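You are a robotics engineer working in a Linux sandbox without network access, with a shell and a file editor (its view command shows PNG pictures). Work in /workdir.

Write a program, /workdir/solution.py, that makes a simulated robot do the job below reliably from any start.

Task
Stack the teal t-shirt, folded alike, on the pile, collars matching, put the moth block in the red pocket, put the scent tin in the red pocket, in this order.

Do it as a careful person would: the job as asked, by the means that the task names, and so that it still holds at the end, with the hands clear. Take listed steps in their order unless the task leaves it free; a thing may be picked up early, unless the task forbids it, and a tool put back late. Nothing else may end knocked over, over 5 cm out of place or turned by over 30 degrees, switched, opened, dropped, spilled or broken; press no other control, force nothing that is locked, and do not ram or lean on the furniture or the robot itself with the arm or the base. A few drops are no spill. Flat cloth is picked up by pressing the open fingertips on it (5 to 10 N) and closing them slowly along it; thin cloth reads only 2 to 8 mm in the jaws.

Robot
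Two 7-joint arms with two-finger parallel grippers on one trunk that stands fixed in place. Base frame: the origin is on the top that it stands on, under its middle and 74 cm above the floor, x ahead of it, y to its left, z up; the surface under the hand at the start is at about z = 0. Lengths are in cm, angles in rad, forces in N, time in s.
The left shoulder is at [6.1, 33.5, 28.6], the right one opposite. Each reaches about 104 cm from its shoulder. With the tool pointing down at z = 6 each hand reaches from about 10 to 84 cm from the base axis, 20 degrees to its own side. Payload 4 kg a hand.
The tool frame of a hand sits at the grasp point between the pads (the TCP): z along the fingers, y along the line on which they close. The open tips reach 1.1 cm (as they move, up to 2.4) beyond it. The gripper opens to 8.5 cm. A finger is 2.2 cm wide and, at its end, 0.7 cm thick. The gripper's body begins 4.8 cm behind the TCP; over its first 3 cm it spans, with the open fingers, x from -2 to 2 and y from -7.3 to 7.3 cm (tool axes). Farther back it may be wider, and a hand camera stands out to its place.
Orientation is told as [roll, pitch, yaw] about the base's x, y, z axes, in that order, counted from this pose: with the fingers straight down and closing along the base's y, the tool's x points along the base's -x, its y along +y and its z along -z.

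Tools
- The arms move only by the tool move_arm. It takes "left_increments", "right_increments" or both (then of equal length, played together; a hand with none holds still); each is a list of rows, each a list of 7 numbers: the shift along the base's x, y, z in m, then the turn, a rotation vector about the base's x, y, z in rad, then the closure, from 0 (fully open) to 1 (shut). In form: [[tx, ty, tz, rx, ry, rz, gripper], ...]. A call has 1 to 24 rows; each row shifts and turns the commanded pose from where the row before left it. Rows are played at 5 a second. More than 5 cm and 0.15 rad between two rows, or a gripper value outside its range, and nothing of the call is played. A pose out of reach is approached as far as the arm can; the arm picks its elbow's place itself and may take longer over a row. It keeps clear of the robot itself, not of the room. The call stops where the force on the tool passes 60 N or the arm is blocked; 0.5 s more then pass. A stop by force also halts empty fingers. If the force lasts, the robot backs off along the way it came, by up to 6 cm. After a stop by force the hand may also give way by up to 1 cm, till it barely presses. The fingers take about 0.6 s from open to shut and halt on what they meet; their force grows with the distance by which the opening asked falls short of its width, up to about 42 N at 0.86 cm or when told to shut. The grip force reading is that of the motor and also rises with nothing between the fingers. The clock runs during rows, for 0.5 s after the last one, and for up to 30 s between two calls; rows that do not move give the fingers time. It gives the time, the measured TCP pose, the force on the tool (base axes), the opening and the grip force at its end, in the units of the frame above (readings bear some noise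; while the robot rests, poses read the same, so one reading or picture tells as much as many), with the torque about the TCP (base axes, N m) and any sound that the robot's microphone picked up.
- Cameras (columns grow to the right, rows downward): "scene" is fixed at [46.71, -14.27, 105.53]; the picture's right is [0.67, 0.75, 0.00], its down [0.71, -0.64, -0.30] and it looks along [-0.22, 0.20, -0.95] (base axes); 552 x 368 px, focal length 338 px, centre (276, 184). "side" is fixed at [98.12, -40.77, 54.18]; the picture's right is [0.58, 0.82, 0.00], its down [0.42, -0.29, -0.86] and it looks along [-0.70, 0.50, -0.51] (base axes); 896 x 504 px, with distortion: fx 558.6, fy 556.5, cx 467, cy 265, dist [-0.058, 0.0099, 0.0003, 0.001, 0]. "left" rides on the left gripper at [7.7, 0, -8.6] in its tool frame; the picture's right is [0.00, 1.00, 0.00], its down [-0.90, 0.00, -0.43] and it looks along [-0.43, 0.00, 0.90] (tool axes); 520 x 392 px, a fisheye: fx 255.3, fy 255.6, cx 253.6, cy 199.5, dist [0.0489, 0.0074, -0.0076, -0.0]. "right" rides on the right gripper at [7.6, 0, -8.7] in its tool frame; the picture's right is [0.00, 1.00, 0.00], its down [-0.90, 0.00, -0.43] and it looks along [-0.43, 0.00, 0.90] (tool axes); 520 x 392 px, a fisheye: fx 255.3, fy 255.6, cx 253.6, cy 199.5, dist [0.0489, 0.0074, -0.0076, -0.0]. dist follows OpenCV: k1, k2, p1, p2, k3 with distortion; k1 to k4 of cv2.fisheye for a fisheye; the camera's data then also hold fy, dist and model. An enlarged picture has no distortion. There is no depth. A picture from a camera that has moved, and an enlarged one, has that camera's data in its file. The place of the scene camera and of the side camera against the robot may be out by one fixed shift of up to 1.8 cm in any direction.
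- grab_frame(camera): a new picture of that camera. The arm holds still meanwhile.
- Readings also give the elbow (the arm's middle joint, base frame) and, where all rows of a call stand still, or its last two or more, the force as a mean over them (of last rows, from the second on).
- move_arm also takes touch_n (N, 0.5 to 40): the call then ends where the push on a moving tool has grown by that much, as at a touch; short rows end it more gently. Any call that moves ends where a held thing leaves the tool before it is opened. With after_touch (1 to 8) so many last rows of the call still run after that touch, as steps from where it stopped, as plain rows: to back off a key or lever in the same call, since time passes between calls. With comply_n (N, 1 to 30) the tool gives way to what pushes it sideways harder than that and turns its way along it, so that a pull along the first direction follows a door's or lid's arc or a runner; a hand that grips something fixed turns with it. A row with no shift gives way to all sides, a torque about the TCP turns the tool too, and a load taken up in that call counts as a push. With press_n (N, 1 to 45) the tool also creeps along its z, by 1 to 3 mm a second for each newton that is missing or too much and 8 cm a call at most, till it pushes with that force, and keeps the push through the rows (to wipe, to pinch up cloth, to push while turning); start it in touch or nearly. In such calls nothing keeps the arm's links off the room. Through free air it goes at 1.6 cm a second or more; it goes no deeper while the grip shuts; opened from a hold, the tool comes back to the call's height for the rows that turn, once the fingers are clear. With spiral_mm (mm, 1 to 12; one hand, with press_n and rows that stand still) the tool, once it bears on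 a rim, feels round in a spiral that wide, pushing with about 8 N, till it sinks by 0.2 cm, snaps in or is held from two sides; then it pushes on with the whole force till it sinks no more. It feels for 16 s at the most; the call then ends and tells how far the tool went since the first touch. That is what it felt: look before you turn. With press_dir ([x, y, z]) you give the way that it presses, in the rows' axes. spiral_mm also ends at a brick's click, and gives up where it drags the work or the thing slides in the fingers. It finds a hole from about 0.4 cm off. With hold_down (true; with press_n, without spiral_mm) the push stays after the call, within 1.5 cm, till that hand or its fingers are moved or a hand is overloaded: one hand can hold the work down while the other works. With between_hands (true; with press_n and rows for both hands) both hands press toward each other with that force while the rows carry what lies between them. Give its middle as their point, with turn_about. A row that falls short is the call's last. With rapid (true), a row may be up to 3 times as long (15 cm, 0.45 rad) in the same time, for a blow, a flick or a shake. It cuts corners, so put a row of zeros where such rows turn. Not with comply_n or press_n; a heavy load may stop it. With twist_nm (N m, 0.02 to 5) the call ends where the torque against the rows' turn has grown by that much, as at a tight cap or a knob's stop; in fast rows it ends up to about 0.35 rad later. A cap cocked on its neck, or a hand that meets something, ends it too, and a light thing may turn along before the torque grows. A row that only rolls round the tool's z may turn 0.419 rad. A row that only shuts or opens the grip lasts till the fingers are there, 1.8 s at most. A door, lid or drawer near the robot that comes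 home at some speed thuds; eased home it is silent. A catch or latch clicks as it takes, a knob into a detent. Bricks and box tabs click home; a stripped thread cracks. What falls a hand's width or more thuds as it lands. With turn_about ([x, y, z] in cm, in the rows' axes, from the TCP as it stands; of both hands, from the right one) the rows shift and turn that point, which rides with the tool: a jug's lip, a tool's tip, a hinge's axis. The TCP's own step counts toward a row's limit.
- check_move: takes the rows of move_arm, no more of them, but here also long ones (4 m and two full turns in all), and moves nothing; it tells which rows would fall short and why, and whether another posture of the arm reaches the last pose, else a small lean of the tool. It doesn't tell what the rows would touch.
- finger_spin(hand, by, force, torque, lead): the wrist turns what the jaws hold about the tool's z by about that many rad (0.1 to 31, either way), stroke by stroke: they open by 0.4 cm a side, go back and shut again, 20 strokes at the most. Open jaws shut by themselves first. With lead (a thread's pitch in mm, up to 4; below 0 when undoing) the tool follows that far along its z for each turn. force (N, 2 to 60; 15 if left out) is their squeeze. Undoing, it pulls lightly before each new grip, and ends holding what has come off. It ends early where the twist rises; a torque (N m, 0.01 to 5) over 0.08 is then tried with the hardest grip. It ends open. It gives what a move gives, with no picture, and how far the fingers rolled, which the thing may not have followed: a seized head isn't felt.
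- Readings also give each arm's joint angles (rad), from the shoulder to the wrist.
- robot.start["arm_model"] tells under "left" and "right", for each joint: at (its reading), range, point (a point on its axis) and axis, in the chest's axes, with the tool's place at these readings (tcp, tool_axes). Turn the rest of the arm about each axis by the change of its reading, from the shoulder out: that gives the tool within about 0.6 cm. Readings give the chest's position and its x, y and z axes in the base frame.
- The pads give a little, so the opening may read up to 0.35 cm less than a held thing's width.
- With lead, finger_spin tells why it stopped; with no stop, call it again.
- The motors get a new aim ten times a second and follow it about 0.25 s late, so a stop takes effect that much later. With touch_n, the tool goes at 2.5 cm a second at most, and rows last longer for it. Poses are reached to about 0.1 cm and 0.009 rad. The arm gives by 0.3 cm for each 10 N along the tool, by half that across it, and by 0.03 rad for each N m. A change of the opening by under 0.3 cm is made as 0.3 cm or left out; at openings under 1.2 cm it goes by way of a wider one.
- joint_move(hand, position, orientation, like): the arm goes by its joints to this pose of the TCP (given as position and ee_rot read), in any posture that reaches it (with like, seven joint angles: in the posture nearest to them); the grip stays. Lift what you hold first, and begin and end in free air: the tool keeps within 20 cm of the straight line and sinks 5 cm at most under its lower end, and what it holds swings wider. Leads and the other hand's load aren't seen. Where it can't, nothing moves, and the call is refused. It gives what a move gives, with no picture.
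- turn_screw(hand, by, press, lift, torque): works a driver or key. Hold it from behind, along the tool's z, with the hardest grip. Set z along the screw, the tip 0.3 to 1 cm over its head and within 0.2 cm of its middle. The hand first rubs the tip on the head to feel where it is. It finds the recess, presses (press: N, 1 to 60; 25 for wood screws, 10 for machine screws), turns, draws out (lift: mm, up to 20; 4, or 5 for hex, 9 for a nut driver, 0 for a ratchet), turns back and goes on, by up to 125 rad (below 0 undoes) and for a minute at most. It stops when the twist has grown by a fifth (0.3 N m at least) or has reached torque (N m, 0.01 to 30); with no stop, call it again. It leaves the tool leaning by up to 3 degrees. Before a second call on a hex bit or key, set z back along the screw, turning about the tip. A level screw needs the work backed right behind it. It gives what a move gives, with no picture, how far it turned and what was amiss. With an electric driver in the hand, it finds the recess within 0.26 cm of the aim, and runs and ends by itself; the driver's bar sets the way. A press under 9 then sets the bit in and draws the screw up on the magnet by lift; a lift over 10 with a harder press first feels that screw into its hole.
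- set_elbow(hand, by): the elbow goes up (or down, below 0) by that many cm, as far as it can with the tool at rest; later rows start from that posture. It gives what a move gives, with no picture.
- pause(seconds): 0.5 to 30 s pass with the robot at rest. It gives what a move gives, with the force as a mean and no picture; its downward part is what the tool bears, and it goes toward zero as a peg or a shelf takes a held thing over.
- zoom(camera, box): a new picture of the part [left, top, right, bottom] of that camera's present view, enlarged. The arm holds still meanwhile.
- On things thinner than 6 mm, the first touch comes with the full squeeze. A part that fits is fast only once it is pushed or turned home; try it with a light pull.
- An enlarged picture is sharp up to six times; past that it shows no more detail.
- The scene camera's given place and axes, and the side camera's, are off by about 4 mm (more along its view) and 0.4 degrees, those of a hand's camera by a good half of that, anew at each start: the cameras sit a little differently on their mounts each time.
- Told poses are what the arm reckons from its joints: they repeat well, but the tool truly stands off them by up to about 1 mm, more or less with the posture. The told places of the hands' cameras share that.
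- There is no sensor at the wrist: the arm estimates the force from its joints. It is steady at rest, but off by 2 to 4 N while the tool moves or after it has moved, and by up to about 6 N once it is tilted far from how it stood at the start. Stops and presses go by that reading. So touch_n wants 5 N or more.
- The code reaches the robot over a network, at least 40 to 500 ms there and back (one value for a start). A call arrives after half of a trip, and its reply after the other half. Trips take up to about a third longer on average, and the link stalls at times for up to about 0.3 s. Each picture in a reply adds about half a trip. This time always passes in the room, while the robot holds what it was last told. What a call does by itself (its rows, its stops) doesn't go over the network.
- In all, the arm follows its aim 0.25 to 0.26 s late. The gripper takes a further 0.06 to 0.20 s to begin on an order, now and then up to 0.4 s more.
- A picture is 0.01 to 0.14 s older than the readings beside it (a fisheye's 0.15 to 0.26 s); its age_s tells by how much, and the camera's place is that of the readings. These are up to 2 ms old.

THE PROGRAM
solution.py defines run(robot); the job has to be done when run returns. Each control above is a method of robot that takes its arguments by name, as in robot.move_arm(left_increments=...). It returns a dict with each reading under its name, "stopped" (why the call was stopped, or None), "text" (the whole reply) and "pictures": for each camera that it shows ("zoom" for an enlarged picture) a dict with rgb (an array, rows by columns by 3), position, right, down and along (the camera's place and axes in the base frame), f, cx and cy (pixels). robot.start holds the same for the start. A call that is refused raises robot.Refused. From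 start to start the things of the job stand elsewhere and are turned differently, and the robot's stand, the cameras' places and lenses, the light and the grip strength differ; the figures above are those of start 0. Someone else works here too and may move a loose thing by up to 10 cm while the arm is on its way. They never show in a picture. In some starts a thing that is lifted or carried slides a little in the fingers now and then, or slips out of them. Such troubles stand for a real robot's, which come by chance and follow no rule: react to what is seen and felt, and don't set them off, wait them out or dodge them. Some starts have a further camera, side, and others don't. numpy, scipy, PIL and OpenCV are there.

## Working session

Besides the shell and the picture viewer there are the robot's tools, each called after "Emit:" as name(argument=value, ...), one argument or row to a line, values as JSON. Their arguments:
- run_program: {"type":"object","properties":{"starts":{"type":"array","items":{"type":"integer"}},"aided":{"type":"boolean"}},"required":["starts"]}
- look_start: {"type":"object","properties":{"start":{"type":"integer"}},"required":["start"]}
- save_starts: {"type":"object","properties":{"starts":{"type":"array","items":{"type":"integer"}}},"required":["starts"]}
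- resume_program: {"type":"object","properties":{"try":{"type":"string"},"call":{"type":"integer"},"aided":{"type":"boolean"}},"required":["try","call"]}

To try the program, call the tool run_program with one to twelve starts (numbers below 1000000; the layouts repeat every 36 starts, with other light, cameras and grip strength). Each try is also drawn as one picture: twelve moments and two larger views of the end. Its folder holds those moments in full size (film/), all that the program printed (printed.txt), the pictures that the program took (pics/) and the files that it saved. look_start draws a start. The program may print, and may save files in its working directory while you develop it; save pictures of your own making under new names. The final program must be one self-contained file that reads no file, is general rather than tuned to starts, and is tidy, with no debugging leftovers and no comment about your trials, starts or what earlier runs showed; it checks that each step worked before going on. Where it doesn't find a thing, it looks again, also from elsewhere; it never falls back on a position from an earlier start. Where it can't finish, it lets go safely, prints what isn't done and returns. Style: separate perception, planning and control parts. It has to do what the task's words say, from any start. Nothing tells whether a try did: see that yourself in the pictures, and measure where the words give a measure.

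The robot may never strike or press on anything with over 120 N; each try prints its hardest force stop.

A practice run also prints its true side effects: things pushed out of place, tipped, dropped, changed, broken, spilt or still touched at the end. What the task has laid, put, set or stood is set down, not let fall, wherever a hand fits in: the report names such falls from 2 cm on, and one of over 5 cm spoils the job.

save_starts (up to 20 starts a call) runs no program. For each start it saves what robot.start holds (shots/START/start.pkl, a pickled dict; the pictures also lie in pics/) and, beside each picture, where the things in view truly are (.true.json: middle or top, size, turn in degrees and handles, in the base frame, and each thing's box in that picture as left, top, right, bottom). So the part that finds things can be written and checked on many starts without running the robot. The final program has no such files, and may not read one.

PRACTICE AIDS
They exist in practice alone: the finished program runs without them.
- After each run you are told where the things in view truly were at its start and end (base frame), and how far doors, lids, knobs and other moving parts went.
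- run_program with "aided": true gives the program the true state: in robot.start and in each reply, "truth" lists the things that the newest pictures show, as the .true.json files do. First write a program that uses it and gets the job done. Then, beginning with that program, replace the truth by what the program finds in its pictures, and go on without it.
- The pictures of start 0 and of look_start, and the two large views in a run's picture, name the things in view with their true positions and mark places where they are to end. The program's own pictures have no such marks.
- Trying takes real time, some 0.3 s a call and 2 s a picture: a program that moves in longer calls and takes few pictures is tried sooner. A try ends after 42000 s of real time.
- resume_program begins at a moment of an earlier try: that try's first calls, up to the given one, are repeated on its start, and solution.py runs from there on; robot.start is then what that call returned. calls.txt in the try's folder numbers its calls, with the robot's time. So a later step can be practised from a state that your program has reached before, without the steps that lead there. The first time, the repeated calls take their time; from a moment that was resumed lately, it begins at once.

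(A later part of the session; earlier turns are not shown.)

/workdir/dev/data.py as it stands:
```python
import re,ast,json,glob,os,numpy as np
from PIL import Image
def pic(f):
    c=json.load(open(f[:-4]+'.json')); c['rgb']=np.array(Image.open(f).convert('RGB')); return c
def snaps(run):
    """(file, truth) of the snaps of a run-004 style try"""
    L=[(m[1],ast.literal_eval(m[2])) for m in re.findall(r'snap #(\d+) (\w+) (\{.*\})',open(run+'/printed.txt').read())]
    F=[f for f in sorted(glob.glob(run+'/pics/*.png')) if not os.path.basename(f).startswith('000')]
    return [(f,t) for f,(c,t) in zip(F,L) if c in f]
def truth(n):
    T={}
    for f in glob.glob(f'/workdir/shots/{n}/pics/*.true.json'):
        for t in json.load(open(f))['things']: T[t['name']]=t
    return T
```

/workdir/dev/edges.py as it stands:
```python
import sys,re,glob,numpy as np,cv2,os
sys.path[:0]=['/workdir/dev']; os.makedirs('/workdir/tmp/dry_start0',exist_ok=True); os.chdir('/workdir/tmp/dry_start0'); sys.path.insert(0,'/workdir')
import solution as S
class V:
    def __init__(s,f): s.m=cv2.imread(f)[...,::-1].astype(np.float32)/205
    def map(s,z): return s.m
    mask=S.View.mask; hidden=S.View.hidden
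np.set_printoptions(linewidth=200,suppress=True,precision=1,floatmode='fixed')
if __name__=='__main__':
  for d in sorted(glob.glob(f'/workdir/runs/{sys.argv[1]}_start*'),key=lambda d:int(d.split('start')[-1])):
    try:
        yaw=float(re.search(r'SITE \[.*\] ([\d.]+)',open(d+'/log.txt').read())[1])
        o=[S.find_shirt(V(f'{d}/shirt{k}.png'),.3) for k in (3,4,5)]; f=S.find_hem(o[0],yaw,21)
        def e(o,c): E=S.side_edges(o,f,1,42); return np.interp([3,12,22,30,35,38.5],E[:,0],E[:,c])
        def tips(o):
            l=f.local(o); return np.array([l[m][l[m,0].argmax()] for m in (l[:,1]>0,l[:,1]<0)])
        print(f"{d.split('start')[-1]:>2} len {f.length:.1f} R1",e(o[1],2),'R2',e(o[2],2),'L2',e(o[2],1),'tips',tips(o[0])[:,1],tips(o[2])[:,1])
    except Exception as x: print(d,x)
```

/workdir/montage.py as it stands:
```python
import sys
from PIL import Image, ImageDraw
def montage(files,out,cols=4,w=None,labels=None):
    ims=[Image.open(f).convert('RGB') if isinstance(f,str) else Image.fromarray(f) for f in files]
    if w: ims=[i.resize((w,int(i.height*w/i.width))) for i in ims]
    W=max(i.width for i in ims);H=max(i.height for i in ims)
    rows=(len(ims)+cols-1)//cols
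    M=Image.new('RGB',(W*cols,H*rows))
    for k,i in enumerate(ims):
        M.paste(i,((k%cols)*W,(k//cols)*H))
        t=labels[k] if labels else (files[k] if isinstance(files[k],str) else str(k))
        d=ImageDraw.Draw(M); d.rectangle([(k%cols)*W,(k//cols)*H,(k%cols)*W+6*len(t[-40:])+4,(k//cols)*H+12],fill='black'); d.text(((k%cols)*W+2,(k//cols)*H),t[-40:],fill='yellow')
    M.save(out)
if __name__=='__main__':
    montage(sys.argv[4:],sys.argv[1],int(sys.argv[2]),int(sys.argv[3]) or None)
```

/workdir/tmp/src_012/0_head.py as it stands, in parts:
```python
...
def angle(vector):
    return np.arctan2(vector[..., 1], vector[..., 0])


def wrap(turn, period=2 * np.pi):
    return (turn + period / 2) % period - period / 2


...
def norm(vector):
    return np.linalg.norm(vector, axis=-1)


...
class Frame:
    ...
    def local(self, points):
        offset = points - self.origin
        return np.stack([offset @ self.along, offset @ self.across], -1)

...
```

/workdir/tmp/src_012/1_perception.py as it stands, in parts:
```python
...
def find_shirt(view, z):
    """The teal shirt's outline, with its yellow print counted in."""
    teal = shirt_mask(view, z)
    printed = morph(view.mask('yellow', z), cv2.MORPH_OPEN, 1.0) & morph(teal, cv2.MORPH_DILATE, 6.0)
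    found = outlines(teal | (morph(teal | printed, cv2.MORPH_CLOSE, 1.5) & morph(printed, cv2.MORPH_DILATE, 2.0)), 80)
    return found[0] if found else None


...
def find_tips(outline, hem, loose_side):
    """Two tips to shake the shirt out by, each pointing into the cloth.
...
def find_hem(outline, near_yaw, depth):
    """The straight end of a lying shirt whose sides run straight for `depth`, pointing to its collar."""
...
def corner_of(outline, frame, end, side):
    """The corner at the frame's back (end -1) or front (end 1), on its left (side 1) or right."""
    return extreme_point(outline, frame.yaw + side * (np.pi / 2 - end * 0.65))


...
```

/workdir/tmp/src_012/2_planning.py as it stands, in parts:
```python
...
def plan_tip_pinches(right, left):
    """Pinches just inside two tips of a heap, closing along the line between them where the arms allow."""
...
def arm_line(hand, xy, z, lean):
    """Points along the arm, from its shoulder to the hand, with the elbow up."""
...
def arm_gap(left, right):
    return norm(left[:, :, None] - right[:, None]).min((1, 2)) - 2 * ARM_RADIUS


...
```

View /workdir/tmp/m3.png

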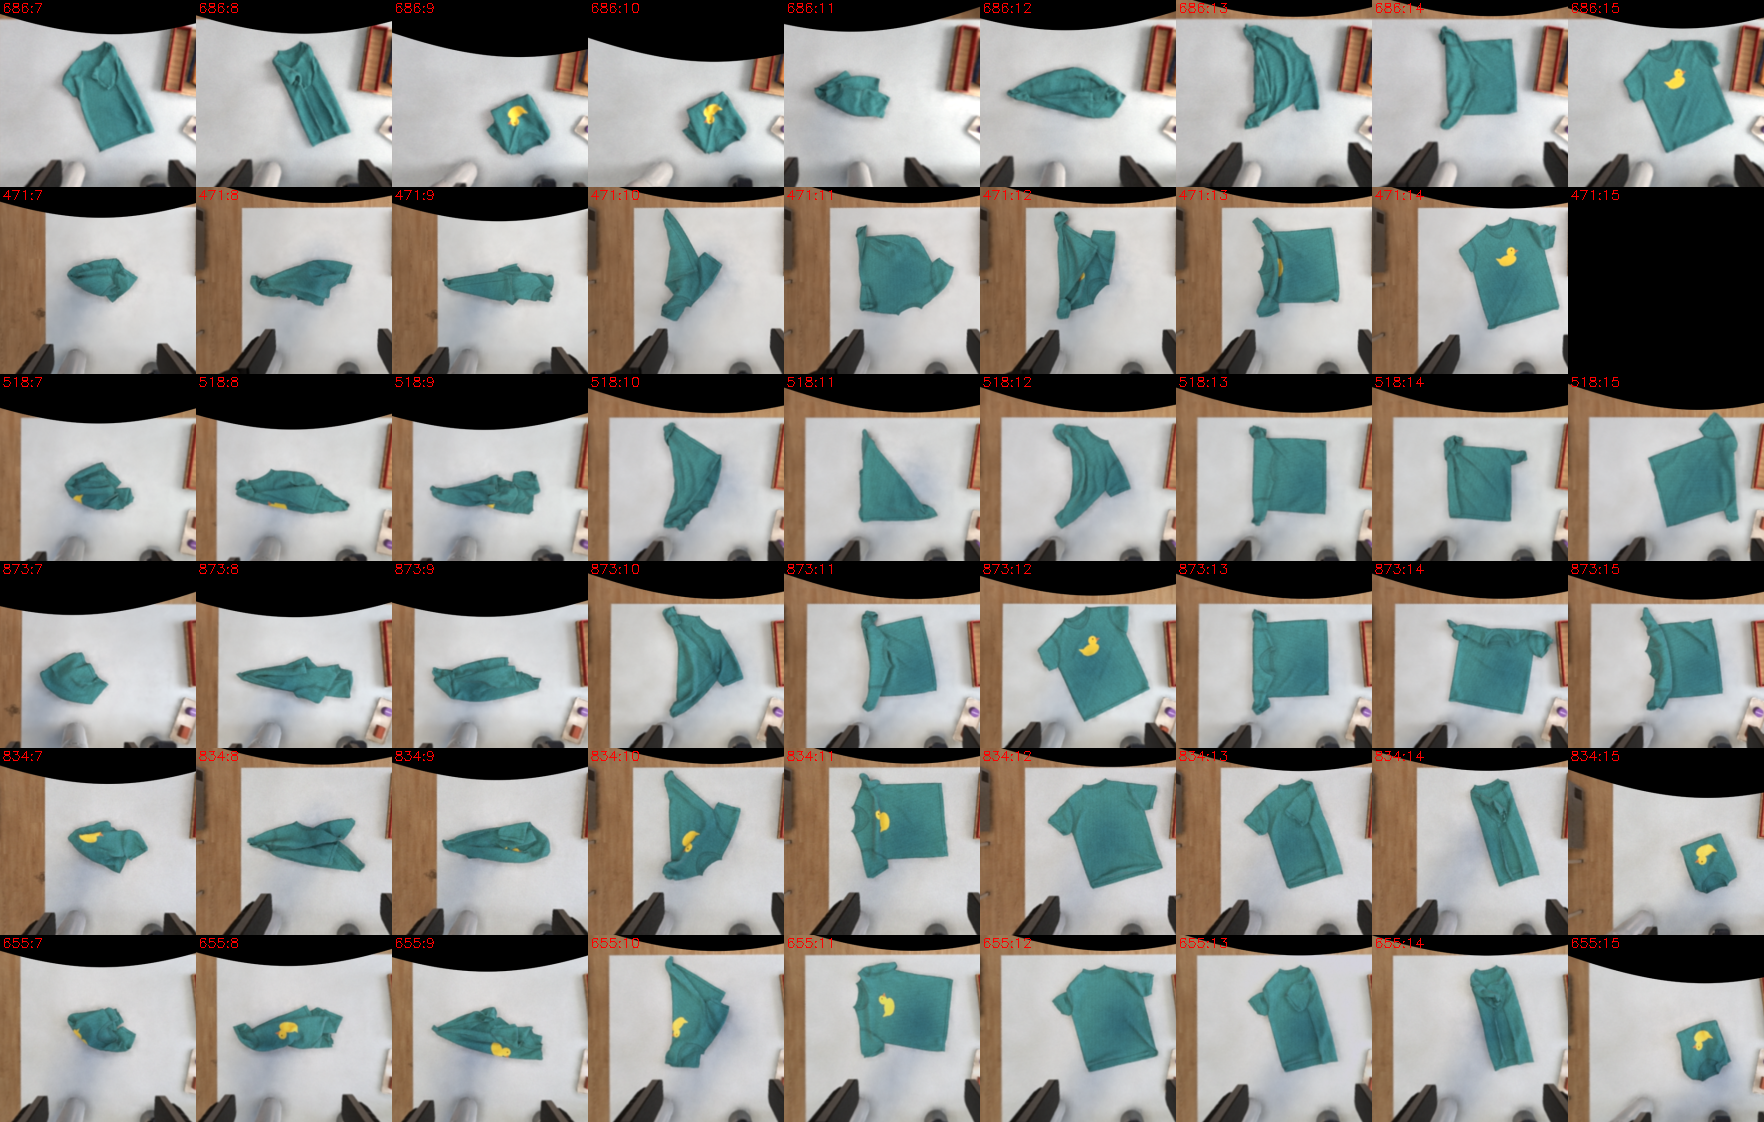

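View /workdir/tmp/m2.png

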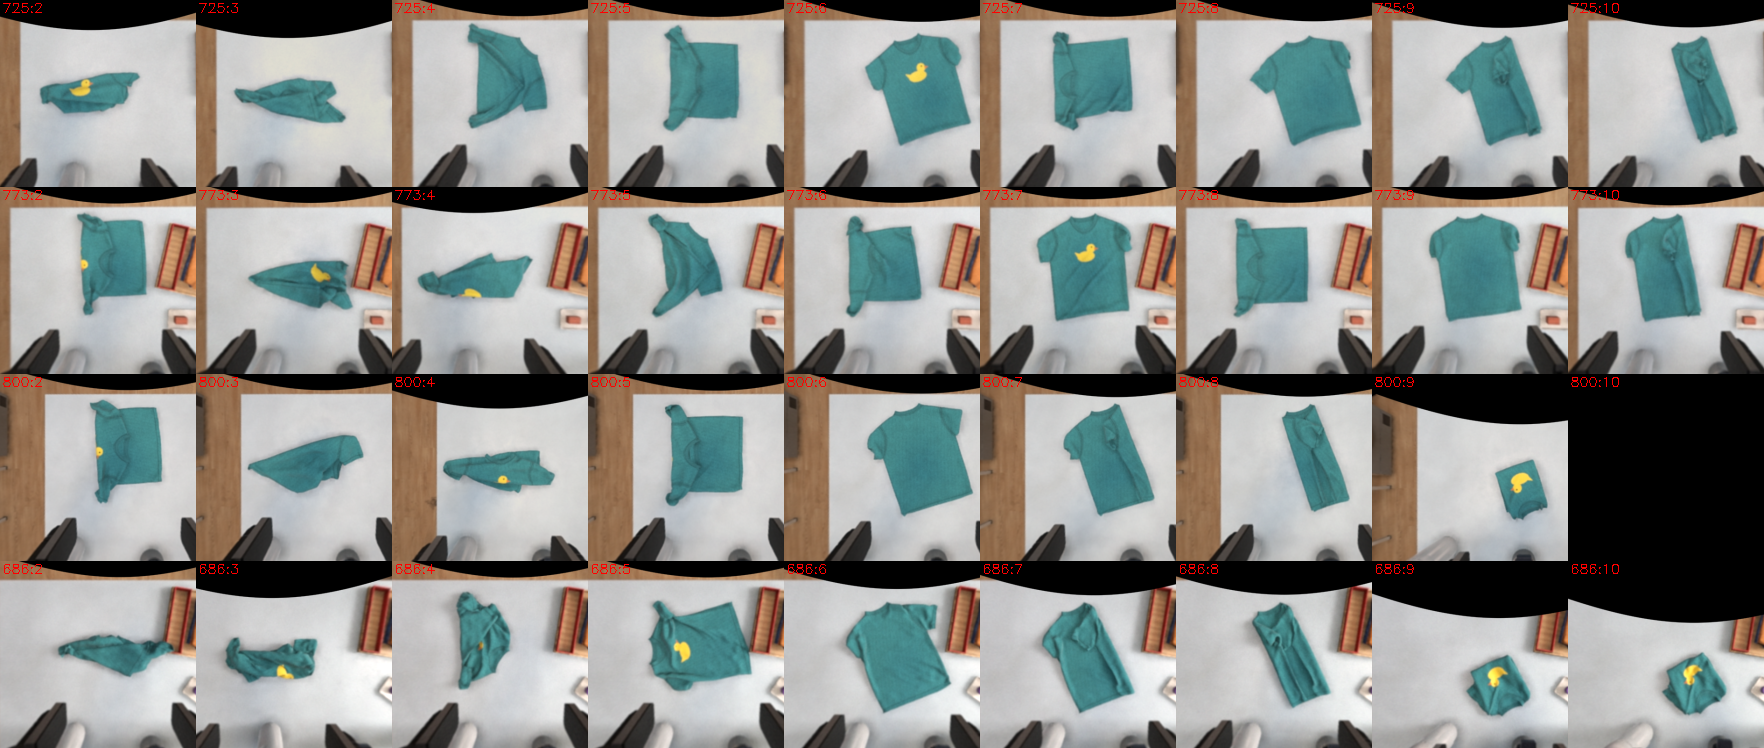

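```bash
cd /workdir; for s in 518 873; do grep -E "^(SHIRT|FEASIBLE)" runs/012_start$s/log.txt | cut -c1-150 | tail -16; done; echo; grep -h "FEASIBLE" runs/011_*/log.txt | cut -c1-150; grep -n -A16 "HOOK strip" runs/012_start686/log.txt | cut -c1-330 | grep -v grab_frame; python3 montage.py tmp/m1.png 3 600 runs/012_start686/strip_zoom.png runs/012_start686/packet_zoom.png runs/012_start655/stripb_zoom.png runs/012_start655/packetb_zoom.png runs/012_start773/strip_zoom.png runs/012_start773/packet_zoom.png
```

```text
SHIRT 9 None None
FEASIBLE plan_tip_pinches True {'right': [31.0, 3.0], 'left': [30.0, 47.0]} gap 29.4 room 11.3
SHIRT 10 None None
FEASIBLE plan_tip_pinches False {'right': [16.0, 30.0], 'left': [44.0, 10.0]} gap -5.5 room 4.3
FEASIBLE plan_tip_pinches True {'right': [44.0, 9.0], 'left': [16.0, 30.0]} gap 11.2 room 4.6
SHIRT 11 None None
FEASIBLE plan_tip_pinches True {'right': [20.0, 1.0], 'left': [54.0, 30.0]} gap 22.8 room 9.6
SHIRT 12 None None
FEASIBLE plan_tip_pinches True {'right': [32.0, 2.0], 'left': [56.0, 31.0]} gap 24.4 room 7.4
SHIRT 13 None None
FEASIBLE plan_hem_pinches False {'left': [17.0, 30.0], 'right': [21.0, 3.0]} gap -1.6 room 5.9
FEASIBLE plan_tip_pinches True {'right': [50.0, 2.0], 'left': [55.0, 31.0]} gap 20.3 room 8.2
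SHIRT 14 None None
FEASIBLE plan_hem_pinches True {'left': [19.0, 6.0], 'right': [45.0, 0.0]} gap 15.1 room 11.6
SHIRT 15 None None
FEASIBLE plan_hem_pinches True {'left': [42.0, 29.0], 'right': [17.0, 22.0]} gap 2.7 room 8.0
FEASIBLE plan_tip_pinches True {'right': [28.0, 3.0], 'left': [32.0, 45.0]} gap 28.1 room 12.3
SHIRT 10 None None
FEASIBLE plan_tip_pinches True {'right': [30.0, 0.0], 'left': [58.0, 31.0]} gap 25.5 room 6.1
SHIRT 11 None None
FEASIBLE plan_hem_pinches True {'left': [27.0, 1.0], 'right': [54.0, 6.0]} gap 8.6 room 9.5
SHIRT 12 Frame(origin=array([18.45101714,  6.19040924]), yaw=np.float64(0.42866089460585516), length=np.float64(43.015336302204915), width=np.float64(
FEASIBLE plan_hem_pinches the hem cannot be taken that way round
FEASIBLE plan_tip_pinches True {'right': [59.0, 3.0], 'left': [41.0, 38.0]} gap 30.2 room 4.5
SHIRT 13 None None
FEASIBLE plan_hem_pinches the hem cannot be taken that way round
FEASIBLE plan_tip_pinches True {'right': [24.0, 1.0], 'left': [17.0, 30.0]} gap 14.9 room 5.2
SHIRT 14 None None
FEASIBLE plan_hem_pinches False {'left': [21.0, 30.0], 'right': [16.0, 2.0]} gap -1.8 room 8.2
FEASIBLE plan_tip_pinches True {'right': [46.0, -11.0], 'left': [53.0, 31.0]} gap 32.9 room 3.2
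SHIRT 15 None None
FEASIBLE plan_hem_pinches True {'left': [25.0, -0.0], 'right': [53.0, 4.0]} gap 10.0 room 10.5

FEASIBLE plan_tip_pinches True {'right': [33.0, 26.0], 'left': [53.0, 31.0]} gap 7.5 room 17.0
FEASIBLE plan_hem_pinches True {'left': [38.0, -4.0], 'right': [65.0, -1.0]} gap 4.5 room 9.1
FEASIBLE plan_tip_pinches True {'right': [38.0, 49.0], 'left': [58.0, 53.0]} gap 7.2 room 14.5
FEASIBLE plan_hem_pinches True {'left': [38.0, -3.0], 'right': [65.0, 1.0]} gap 4.1 room 6.6
FEASIBLE plan_tip_pinches True {'right': [40.0, 22.0], 'left': [56.0, 35.0]} gap 7.8 room 12.9
FEASIBLE plan_hem_pinches True {'left': [35.0, -2.0], 'right': [62.0, 0.0]} gap 6.7 room 11.2
FEASIBLE plan_tip_pinches True {'right': [28.0, 37.0], 'left': [48.0, 45.0]} gap 4.1 room 12.3
FEASIBLE plan_hem_pinches True {'left': [36.0, -3.0], 'right': [63.0, -1.0]} gap 6.1 room 10.6
FEASIBLE plan_tip_pinches True {'right': [44.0, 24.0], 'left': [59.0, 38.0]} gap 7.7 room 9.5
FEASIBLE plan_hem_pinches True {'left': [36.0, -3.0], 'right': [63.0, -1.0]} gap 6.3 room 10.4
FEASIBLE plan_tip_pinches True {'right': [41.0, 31.0], 'left': [61.0, 34.0]} gap 5.5 room 12.0
FEASIBLE plan_hem_pinches True {'left': [35.0, -4.0], 'right': [63.0, -1.0]} gap 6.5 room 10.4
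FEASIBLE plan_tip_pinches True {'right': [33.0, 44.0], 'left': [53.0, 48.0]} gap 5.2 room 14.1
FEASIBLE plan_hem_pinches True {'left': [37.0, 2.0], 'right': [65.0, 5.0]} gap 4.3 room 7.2
FEASIBLE plan_tip_pinches True {'right': [44.0, 23.0], 'left': [60.0, 35.0]} gap 7.3 room 7.6
FEASIBLE plan_hem_pinches True {'left': [37.0, -4.0], 'right': [65.0, -1.0]} gap 4.7 room 9.0
FEASIBLE plan_tip_pinches True {'right': [44.0, 31.0], 'left': [56.0, 47.0]} gap 11.3 room 10.6
FEASIBLE plan_hem_pinches True {'left': [36.0, -2.0], 'right': [63.0, -1.0]} gap 6.6 room 10.9
FEASIBLE plan_tip_pinches True {'right': [26.0, 35.0], 'left': [45.0, 44.0]} gap 3.2 room 14.1
FEASIBLE plan_hem_pinches True {'left': [27.0, -3.0], 'right': [54.0, -1.0]} gap 10.7 room 9.4
FEASIBLE plan_tip_pinches True {'right': [22.0, 33.0], 'left': [35.0, 49.0]} gap 2.8 room 8.8
FEASIBLE plan_hem_pinches True {'left': [27.0, 0.0], 'right': [54.0, 2.0]} gap 10.6 room 8.3
FEASIBLE plan_tip_pinches True {'right': [31.0, 23.0], 'left': [48.0, 36.0]} gap 9.3 room 12.4
FEASIBLE plan_hem_pinches True {'left': [37.0, -3.0], 'right': [64.0, -1.0]} gap 5.5 room 9.2
165:HOOK strip
167-#137 [5619s] _zoom<_hook<double zoom real 3 {'camera': 'left', 'box': [136, 0, 396, 246]} {'teal t-shirt': {'centre': [40.6, 16.8, 0.9], 'corners': [[17.1, 14.9, 0.2], [23.5, -1.4, 0.5], [62.0, 20.3, 0.2], [54.0, 31.7, 1.2]], 'top_z': 5.2, 'own_corners': [[22.2, 5.3, 1.5], [19.9, 10.1, 1.6], [44.4, 25.1, 2.3], [47.2, 24.7, 0
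168-#138 [5640s] swing<take_cloth<double joint_move real 21 sim 8.3   | l [52.9 32.4 16.4] w 8.51 g 0.0 F [-0.3 2.3 -0.7] q [0.0 0.5 0.0 1.7 -0.0 1.0 -2.6]
169-#139 [5668s] swing<take_cloth<double joint_move real 28 sim 7.8   | r [60.6 9.6 16.3] w 5.04 g 0.0 F [0.4 -0.8 -0.5] q [0.8 1.0 0.4 0.8 -0.5 1.3 -2.2]
170-#140 [5676s] take_cloth<double<fold_and_stack move_arm real 8 sim 2.2   | l [53.8 30.3 8.4] w 4.23 g 0.1 F [-0.5 1.1 -2.9] q [0.1 0.7 0.1 1.7 -0.0 0.8 -2.6] | r [59.6 17.9 8.6] w 4.23 g 0.0 F [-0.4 -0.4 -0.9] q [0.8 1.2 0.4 0.6 -0.5 1.3 -2.3]
173-#143 [5731s] pinch<take_cloth<double move_arm real 50 sim 2.8   | l [53.8 30.3 3.6] w 4.23 g 0.1 F [0.2 0.7 -2.1] q [0.1 0.7 0.0 1.7 -0.0 0.7 -2.6] | r [59.6 18.0 3.5] w 4.23 g 0.0 F [-0.7 -0.5 -0.1] q [0.8 1.3 0.4 0.6 -0.5 1.3 -2.3]
174-#144 [5868s] pinch<take_cloth<double move_arm real 137 sim 2.7   | l [53.1 28.7 2.8] w 0.39 g 18.7 F [-0.1 2.0 6.5] q [0.1 0.8 0.1 1.8 -0.1 0.6 -2.7] | r [58.0 18.4 2.9] w 0.81 g 2.9 F [1.5 -1.0 5.7] q [0.8 1.2 0.4 0.7 -0.5 1.2 -2.3]
175-#145 [5952s] carry<double<fold_and_stack move_arm real 85 sim 1.6   | l [50.8 28.5 7.9] w 0.39 g 19.1 F [1.7 2.2 -1.0] q [-0.1 0.6 -0.2 1.9 -0.1 0.6 -2.3] | r [56.3 17.0 7.6] w 0.31 g 18.1 F [0.2 -1.6 -0.9] q [0.8 1.1 0.3 0.8 -0.5 1.2 -2.0]
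176-#146 [6173s] carry<double<fold_and_stack move_arm real 221 sim 4.5   | l [16.3 12.7 3.8] w 0.36 g 18.3 F [-0.8 1.6 -0.4] q [0.9 0.5 -0.2 2.5 0.4 0.3 -2.8] | r [21.3 0.7 3.9] w 0.28 g 18.5 F [-0.1 -0.3 -0.3] q [1.3 0.6 0.2 2.1 -0.2 0.4 -1.5]
177-#147 [6306s] release<double<fold_and_stack move_arm real 132 sim 2.1   | l [10.9 13.6 10.8] w 5.04 g 0.1 F [0.4 2.9 0.4] q [1.1 0.2 -0.2 2.5 0.1 0.5 -2.7] | r [18.4 -4.0 10.9] w 5.04 g 0.1 F [0.0 -1.3 0.0] q [1.3 0.3 0.2 2.2 -0.1 0.6 -1.6]
178-#148 [6310s] rise<look_down<see_shirt move_arm real 4 sim 1.0   | l [10.9 13.6 14.3] w 5.04 g 0.0 F [2.1 1.7 -1.4] q [1.1 0.1 -0.2 2.4 0.0 0.7 -2.7] | r [18.5 -4.0 14.4] w 5.04 g 0.1 F [0.7 -0.3 -0.4] q [1.4 0.3 0.2 2.2 -0.1 0.7 -1.6]
179-#149 [6332s] swing<park<look_down joint_move real 22 sim 6.1   | r [32.7 -36.0 38.4] w 5.04 g 0.0 F [0.3 -0.1 -1.0] q [-0.3 -0.2 -0.1 1.8 -0.0 1.4 0.2]
180-#150 [6337s] look_down<see_shirt<_see_shirt move_arm real 5 sim 1.5   | l [11.0 13.6 15.3] w 8.51 g 0.0 F [1.0 1.5 -2.9] q [1.1 0.1 -0.2 2.4 -0.0 0.8 -2.7]
181-#151 [6359s] swing<look_down<see_shirt joint_move real 21 sim 5.9   | l [23.1 10.4 46.4] w 8.51 g 0.0 F [0.6 -0.7 -1.7] q [0.7 -0.1 -0.3 1.5 0.1 1.7 -1.0]
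```

View /workdir/tmp/m1.png

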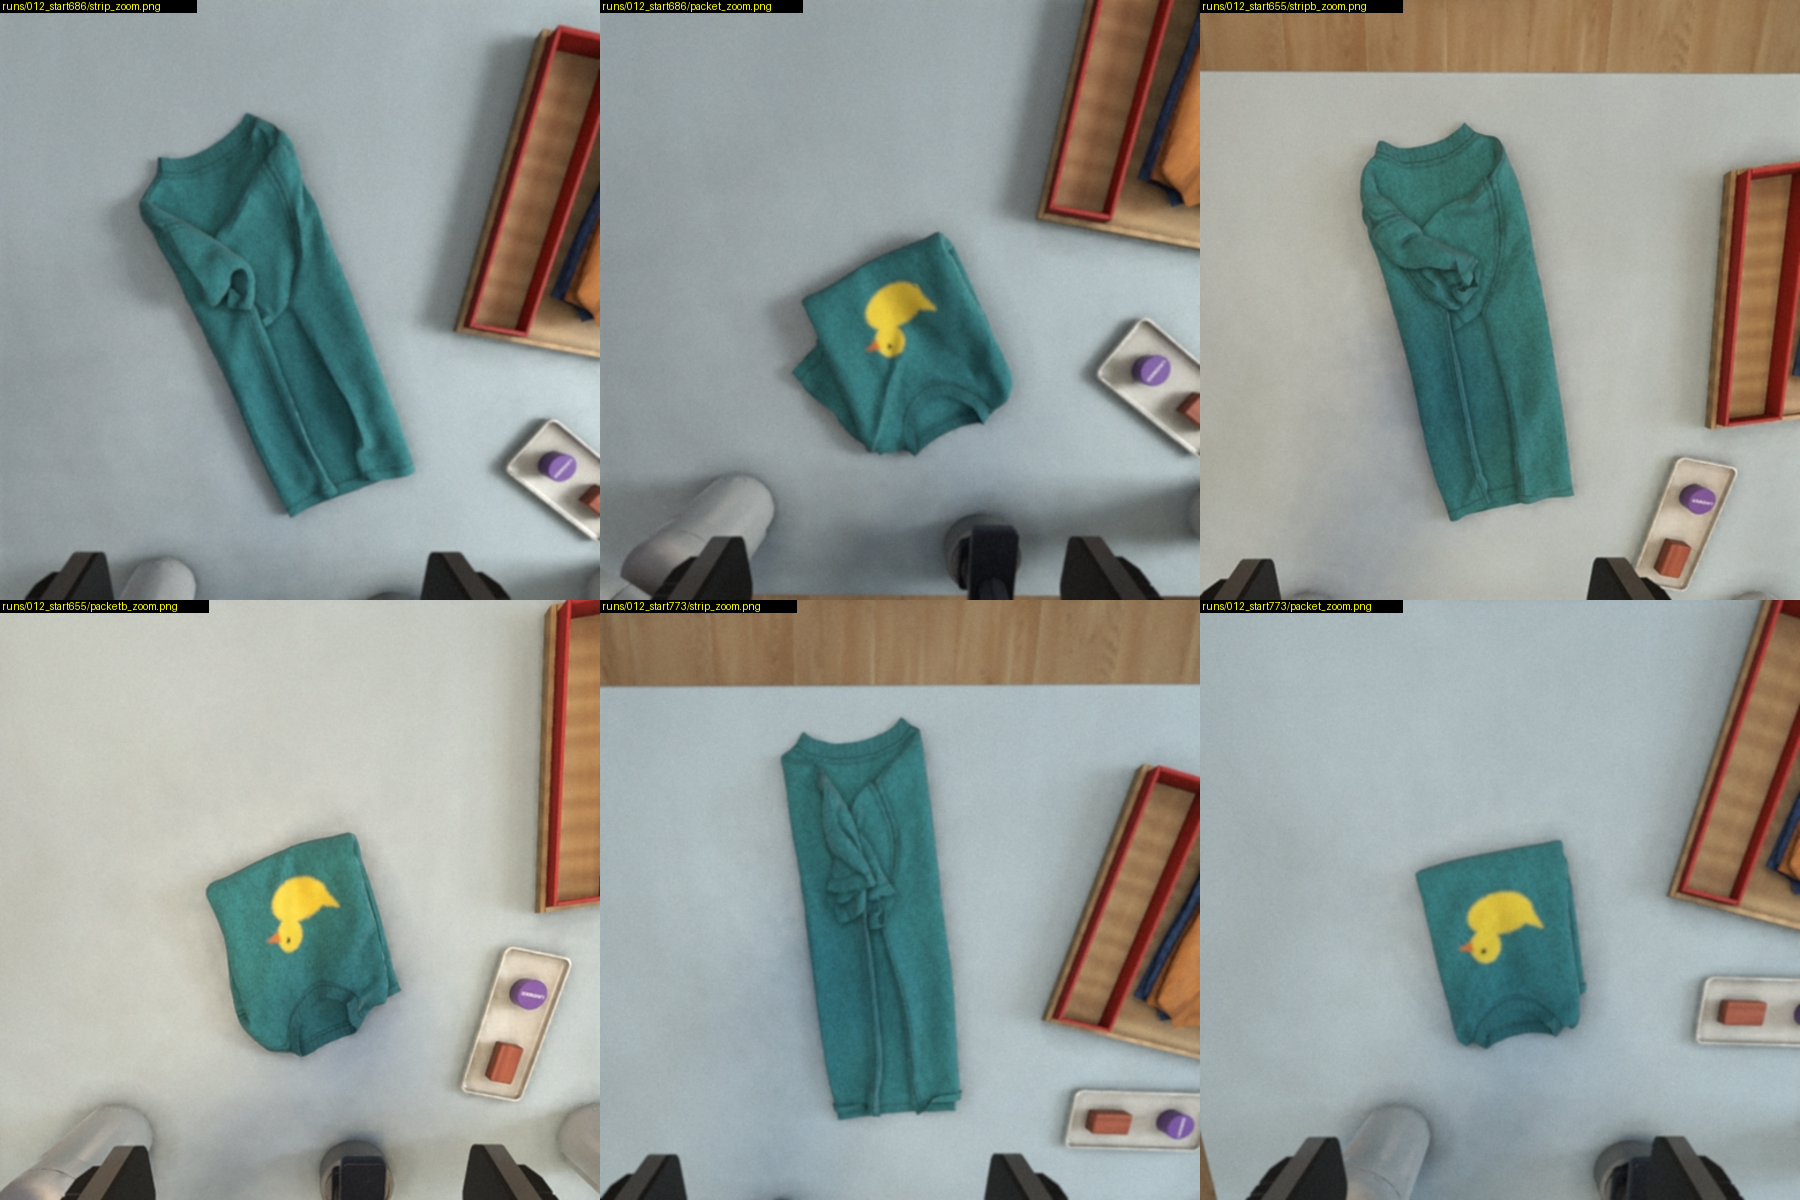

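```bash
cd /workdir; cat > tmp/e20.py <<'E'
import sys,glob,re,os,ast,numpy as np,pickle
sys.path[:0]=['/workdir/dev']
from edges import S,V
def cands(o):
    out={}
    for yaw in np.arange(0,2*np.pi,.4):
        h=S.find_hem(o,yaw,13)
        if h and 28<h.width<35:
            a,c=h.local(o).T; b=np.maximum(np.abs(c)-np.interp(a,*zip(*S.SHIRT_SHAPE)),0).mean()
            sp=S.norm(S.corner_of(o,h,-1,1)-S.corner_of(o,h,-1,-1)); k=int(round(S.wrap(h.yaw)/(np.pi/2)))
            m=abs(sp-S.HEM_SPAN)+3*b
            if m<out.get(k,(99,))[0]: out[k]=(round(m,1),round(sp,1),round(b,2),round(h.length))
    return {k:tuple(map(float,v)) for k,v in out.items()}
for r in('008','009','010','011','012'):
    for d in sorted(glob.glob(f'/workdir/runs/{r}_start*')):
        if 'dropped' in open(d+'/printed.txt').read() and re.search("'hoisted', '",open(d+'/log.txt').readline()): continue
        print(d[-12:],cands(S.find_shirt(V(d+'/shirt2.png'),.3)))
for d,k in(('518',13),('873',13),('873',14),('471',11),('471',13),('686',14),('725',5),('725',7),('773',6),('773',8),('800',5),('873',11),('873',15),('834',11),('655',11),('540',11),('589',11),('631',11),('686',5)):
    print(d,k,cands(S.find_shirt(V(f'/workdir/runs/012_start{d}/shirt{k}.png'),.3)))
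E
python3 tmp/e20.py 2>&1 | cut -c1-150
```

```text
s/008_start0 {1: (0.7, 30.7, 0.15, 28.0)}
s/008_start1 {1: (0.6, 31.1, 0.14, 27.0)}
/008_start10 {1: (0.4, 30.9, 0.11, 28.0)}
/008_start11 {1: (1.0, 30.5, 0.22, 29.0)}
/008_start13 {1: (0.4, 30.9, 0.15, 28.0)}
/008_start16 {1: (0.4, 30.8, 0.11, 28.0)}
/008_start17 {1: (0.5, 30.9, 0.16, 28.0)}
/008_start18 {1: (1.4, 29.9, 0.14, 28.0)}
s/008_start3 {1: (0.6, 31.1, 0.16, 29.0)}
s/008_start5 {1: (0.6, 30.8, 0.18, 29.0)}
s/008_start7 {1: (0.5, 30.9, 0.17, 29.0)}
s/008_start9 {1: (0.6, 31.0, 0.17, 28.0)}
/009_start12 {1: (0.7, 30.7, 0.16, 28.0)}
/009_start13 {1: (1.0, 30.7, 0.27, 29.0)}
/009_start14 {1: (1.4, 30.3, 0.24, 29.0)}
/009_start15 {1: (0.8, 30.7, 0.2, 28.0), 2: (3.2, 27.7, 0.0, 42.0)}
/009_start16 {1: (0.8, 31.2, 0.16, 27.0)}
/009_start18 {1: (1.2, 30.0, 0.11, 27.0)}
/009_start19 {1: (1.0, 30.3, 0.15, 28.0)}
s/009_start2 {1: (1.6, 29.7, 0.15, 28.0)}
s/009_start3 {1: (0.7, 30.7, 0.17, 29.0), -1: (14.4, 42.8, 0.83, 27.0)}
s/009_start4 {1: (0.7, 31.1, 0.15, 28.0)}
s/010_start0 {1: (1.0, 30.3, 0.13, 29.0)}
/010_start13 {1: (0.6, 30.9, 0.19, 28.0)}
/010_start14 {1: (1.7, 30.3, 0.36, 30.0)}
/010_start16 {1: (0.5, 30.7, 0.11, 28.0)}
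/010_start17 {1: (0.5, 31.0, 0.15, 28.0)}
/010_start19 {1: (1.3, 30.1, 0.18, 29.0)}
s/010_start2 {1: (0.9, 30.4, 0.13, 28.0)}
s/010_start3 {1: (1.4, 30.2, 0.24, 29.0)}
s/010_start4 {1: (0.5, 31.1, 0.11, 29.0)}
s/010_start5 {1: (0.5, 31.0, 0.12, 28.0)}
s/010_start7 {1: (0.5, 31.0, 0.14, 29.0)}
s/010_start9 {1: (0.5, 30.9, 0.15, 28.0)}
011_start116 {1: (1.0, 30.2, 0.12, 28.0)}
011_start154 {1: (1.0, 30.3, 0.12, 28.0)}
011_start191 {1: (1.0, 30.7, 0.27, 27.0)}
011_start228 {1: (1.1, 30.3, 0.16, 28.0)}
011_start267 {1: (0.9, 30.9, 0.3, 28.0)}
011_start306 {1: (0.6, 30.9, 0.2, 30.0)}
011_start324 {1: (0.6, 31.0, 0.15, 28.0)}
011_start364 {1: (0.7, 30.6, 0.14, 28.0)}
/011_start37 {1: (0.9, 30.4, 0.16, 27.0)}
011_start405 {1: (0.5, 31.1, 0.12, 28.0)}
011_start448 {1: (0.6, 30.9, 0.17, 28.0)}
/011_start78 {1: (0.7, 30.5, 0.12, 28.0)}
012_start471 {1: (0.5, 31.0, 0.14, 29.0)}
012_start518 {1: (0.4, 31.0, 0.12, 28.0)}
012_start540 {1: (0.8, 30.6, 0.17, 28.0)}
012_start589 {1: (0.4, 30.8, 0.11, 28.0)}
012_start631 {1: (0.7, 30.8, 0.17, 29.0)}
012_start655 {1: (0.5, 30.9, 0.18, 29.0)}
012_start773 {1: (0.8, 30.5, 0.11, 27.0)}
012_start800 {1: (0.5, 30.9, 0.15, 29.0)}
012_start834 {1: (0.6, 31.2, 0.12, 30.0)}
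012_start873 {1: (0.6, 31.1, 0.14, 28.0)}
518 13 {0: (0.1, 30.8, 0.0, 38.0), 1: (0.3, 30.6, 0.01, 33.0)}
873 13 {1: (0.4, 31.2, 0.02, 33.0), 2: (0.3, 30.7, 0.04, 40.0)}
873 14 {0: (0.5, 31.1, 0.09, 36.0)}
471 11 {-1: (4.5, 34.6, 0.26, 39.0)}
471 13 {1: (0.2, 31.1, 0.0, 36.0)}
686 14 {1: (0.3, 30.7, 0.01, 32.0)}
725 5 {1: (0.6, 30.4, 0.03, 31.0)}
725 7 {1: (0.6, 30.3, 0.0, 34.0)}
773 6 {1: (0.4, 30.5, 0.0, 31.0)}
773 8 {1: (0.1, 30.8, 0.0, 31.0), 2: (1.1, 29.8, 0.0, 37.0)}
800 5 {1: (0.5, 30.4, 0.0, 32.0)}
873 11 {1: (1.0, 31.3, 0.21, 32.0)}
873 15 {1: (0.8, 31.5, 0.06, 32.0)}
834 11 {1: (0.5, 30.7, 0.12, 39.0)}
655 11 {1: (0.9, 30.2, 0.06, 40.0)}
540 11 {1: (0.2, 30.8, 0.03, 38.0)}
589 11 {1: (2.3, 28.7, 0.04, 37.0)}
631 11 {1: (0.2, 31.1, 0.01, 34.0)}
686 5 {1: (0.4, 30.6, 0.06, 41.0), 2: (4.9, 32.8, 1.0, 34.0), -2: (4.5, 32.8, 0.88, 34.0)}
```

```bash
cd /workdir; cat > tmp/e21.py <<'E'
import sys,glob,numpy as np
sys.path[:0]=['/workdir/dev']
from edges import S,V
import data
np.set_printoptions(linewidth=200,suppress=True,precision=1)
R=[]
for n in range(20):
    t=data.truth(n)['teal t-shirt']; c=np.array(t['own_corners'])[:,:2]; R.append((*t['centre'][:2],np.degrees(S.angle(c[3]-c[2]))))
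R=np.array(R); print(R.T)
o=S.find_shirt(V('/workdir/runs/011_start37/shirt1.png'),.3); c0=np.array([50.7,38.8]); a0=S.angle(np.array([12.9,15.9]))
for deg in (0,5,10,20,35,55,62):
    print('angle',deg)
    for y in (25,30,40,50,56):
        row=[]
        for x in (26,29,32,36,42,48,55):
            t=np.radians(deg)-a0; p=(o-c0)@np.array([[np.cos(t),np.sin(t)],[-np.sin(t),np.cos(t)]])+[x,y]
            try:
                P={h:q.pose for h,q in S.plan_tip_pinches(*S.find_tips(p,None,np.zeros(2))).items()}
                row.append(S.arm_gap(*(S.arm_line(h,P[h].xy[None],3.0,P[h].lean[None]) for h in S.HANDS))[0])
            except S.Trouble: row.append(np.nan)
        print('  y',y,np.array(row))
E
python3 tmp/e21.py
```

```text
[[43.9 50.7 43.0 47.1 53.3 52.2 40.9 43.1 43.7 35.9 48.8 48.3 39.1 49.3 33.6 52.5 29.7 38.5 51.6 49.8]
 [45.5 38.8 53.0 30.6 28.7 41.8 29.0 36.7 27.3 39.0 49.9 28.5 41.1 42.5 39.1 31.3 40.8 45.4 32.0 51.6]
 [12.7 50.9 22.9 44.0 36.5 42.0 37.3 30.4 15.0 23.7 11.9 35.2 20.3 16.2 44.4 41.0 50.9 40.6  7.6 15.9]]
angle 0
  y 25 [-0.9  0.3  2.0  4.2  6.4  5.3  2.6]
  y 30 [-3.2 -1.7  0.3  2.8  5.1  5.5  4.9]
  y 40 [-3.6 -2.6 -1.0  1.4  4.3  6.6  7.9]
  y 50 [-3.9 -1.9 -0.1  1.8  4.6  7.6 10.0]
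  y 56 [-3.2 -1.6  0.1  2.4  6.1  8.9 12.6]
angle 5
  y 25 [-0.0  1.1  2.6  4.8  7.1  5.6  3.0]
  y 30 [-2.7 -1.3  0.6  3.4  5.6  5.4  4.9]
  y 40 [-3.6 -2.4 -0.8  1.6  4.5  6.8  8.2]
  y 50 [-4.0 -1.9 -0.3  1.6  4.8  7.3  9.7]
  y 56 [-3.1 -1.8 -0.0  2.5  5.8  8.6 12.4]
angle 10
  y 25 [0.9 1.9 3.4 5.5 7.4 6.0 3.5]
  y 30 [-2.0 -0.7  1.1  3.9  6.2  5.7  5.0]
  y 40 [-3.5 -2.2 -0.4  2.0  4.8  7.3  8.6]
  y 50 [-3.8 -1.7 -0.3  1.6  4.8  7.4  9.9]
  y 56 [-3.4 -1.6 -0.0  2.5  5.8  8.5 11.8]
angle 20
  y 25 [2.9 3.8 5.2 7.1 8.0 6.8 4.8]
  y 30 [-0.3  0.9  2.6  5.1  7.7  6.5  5.2]
  y 40 [-3.1 -1.6  0.3  2.9  5.6  8.2  9.7]
  y 50 [-3.2 -1.7 -0.2  1.9  5.4  7.7 10.4]
  y 56 [-3.5 -1.6  0.4  2.7  5.8  8.8 11.7]
angle 35
  y 25 [5.9 6.9 8.2 9.9 9.1 8.1 7.0]
  y 30 [2.6 3.8 5.4 7.8 8.6 7.6 6.4]
  y 40 [-2.1 -0.2  1.9  4.8  7.6 10.2 11.4]
  y 50 [-2.3 -0.8  0.8  3.3  6.8  9.2 11.9]
  y 56 [-2.6 -0.5  1.4  3.3  6.7 10.0 12.5]
angle 55
  y 25 [ 9.7 11.0 10.8 10.6 10.3 10.0  9.5]
  y 30 [ 6.6  7.9  9.5 10.3 10.0  9.5  8.8]
  y 40 [ 1.4  3.3  5.4  8.3  9.4 11.2 13.0]
  y 50 [-0.2  1.7  3.6  6.3  9.7 12.5 15.2]
  y 56 [-0.1  1.7  3.4  5.8  9.3 12.4 15.2]
angle 62
  y 25 [10.9 11.1 11.0 10.8 10.6 10.3 10.0]
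  y 30 [ 7.8  9.3 10.7 10.5 10.3 10.0  9.7]
  y 40 [ 2.8  4.7  6.8  9.7 10.0 11.8 13.9]
  y 50 [ 0.9  2.9  4.9  7.5 10.9 13.7 16.7]
  y 56 [ 0.9  2.6  4.4  6.8 10.4 13.4 16.6]
```

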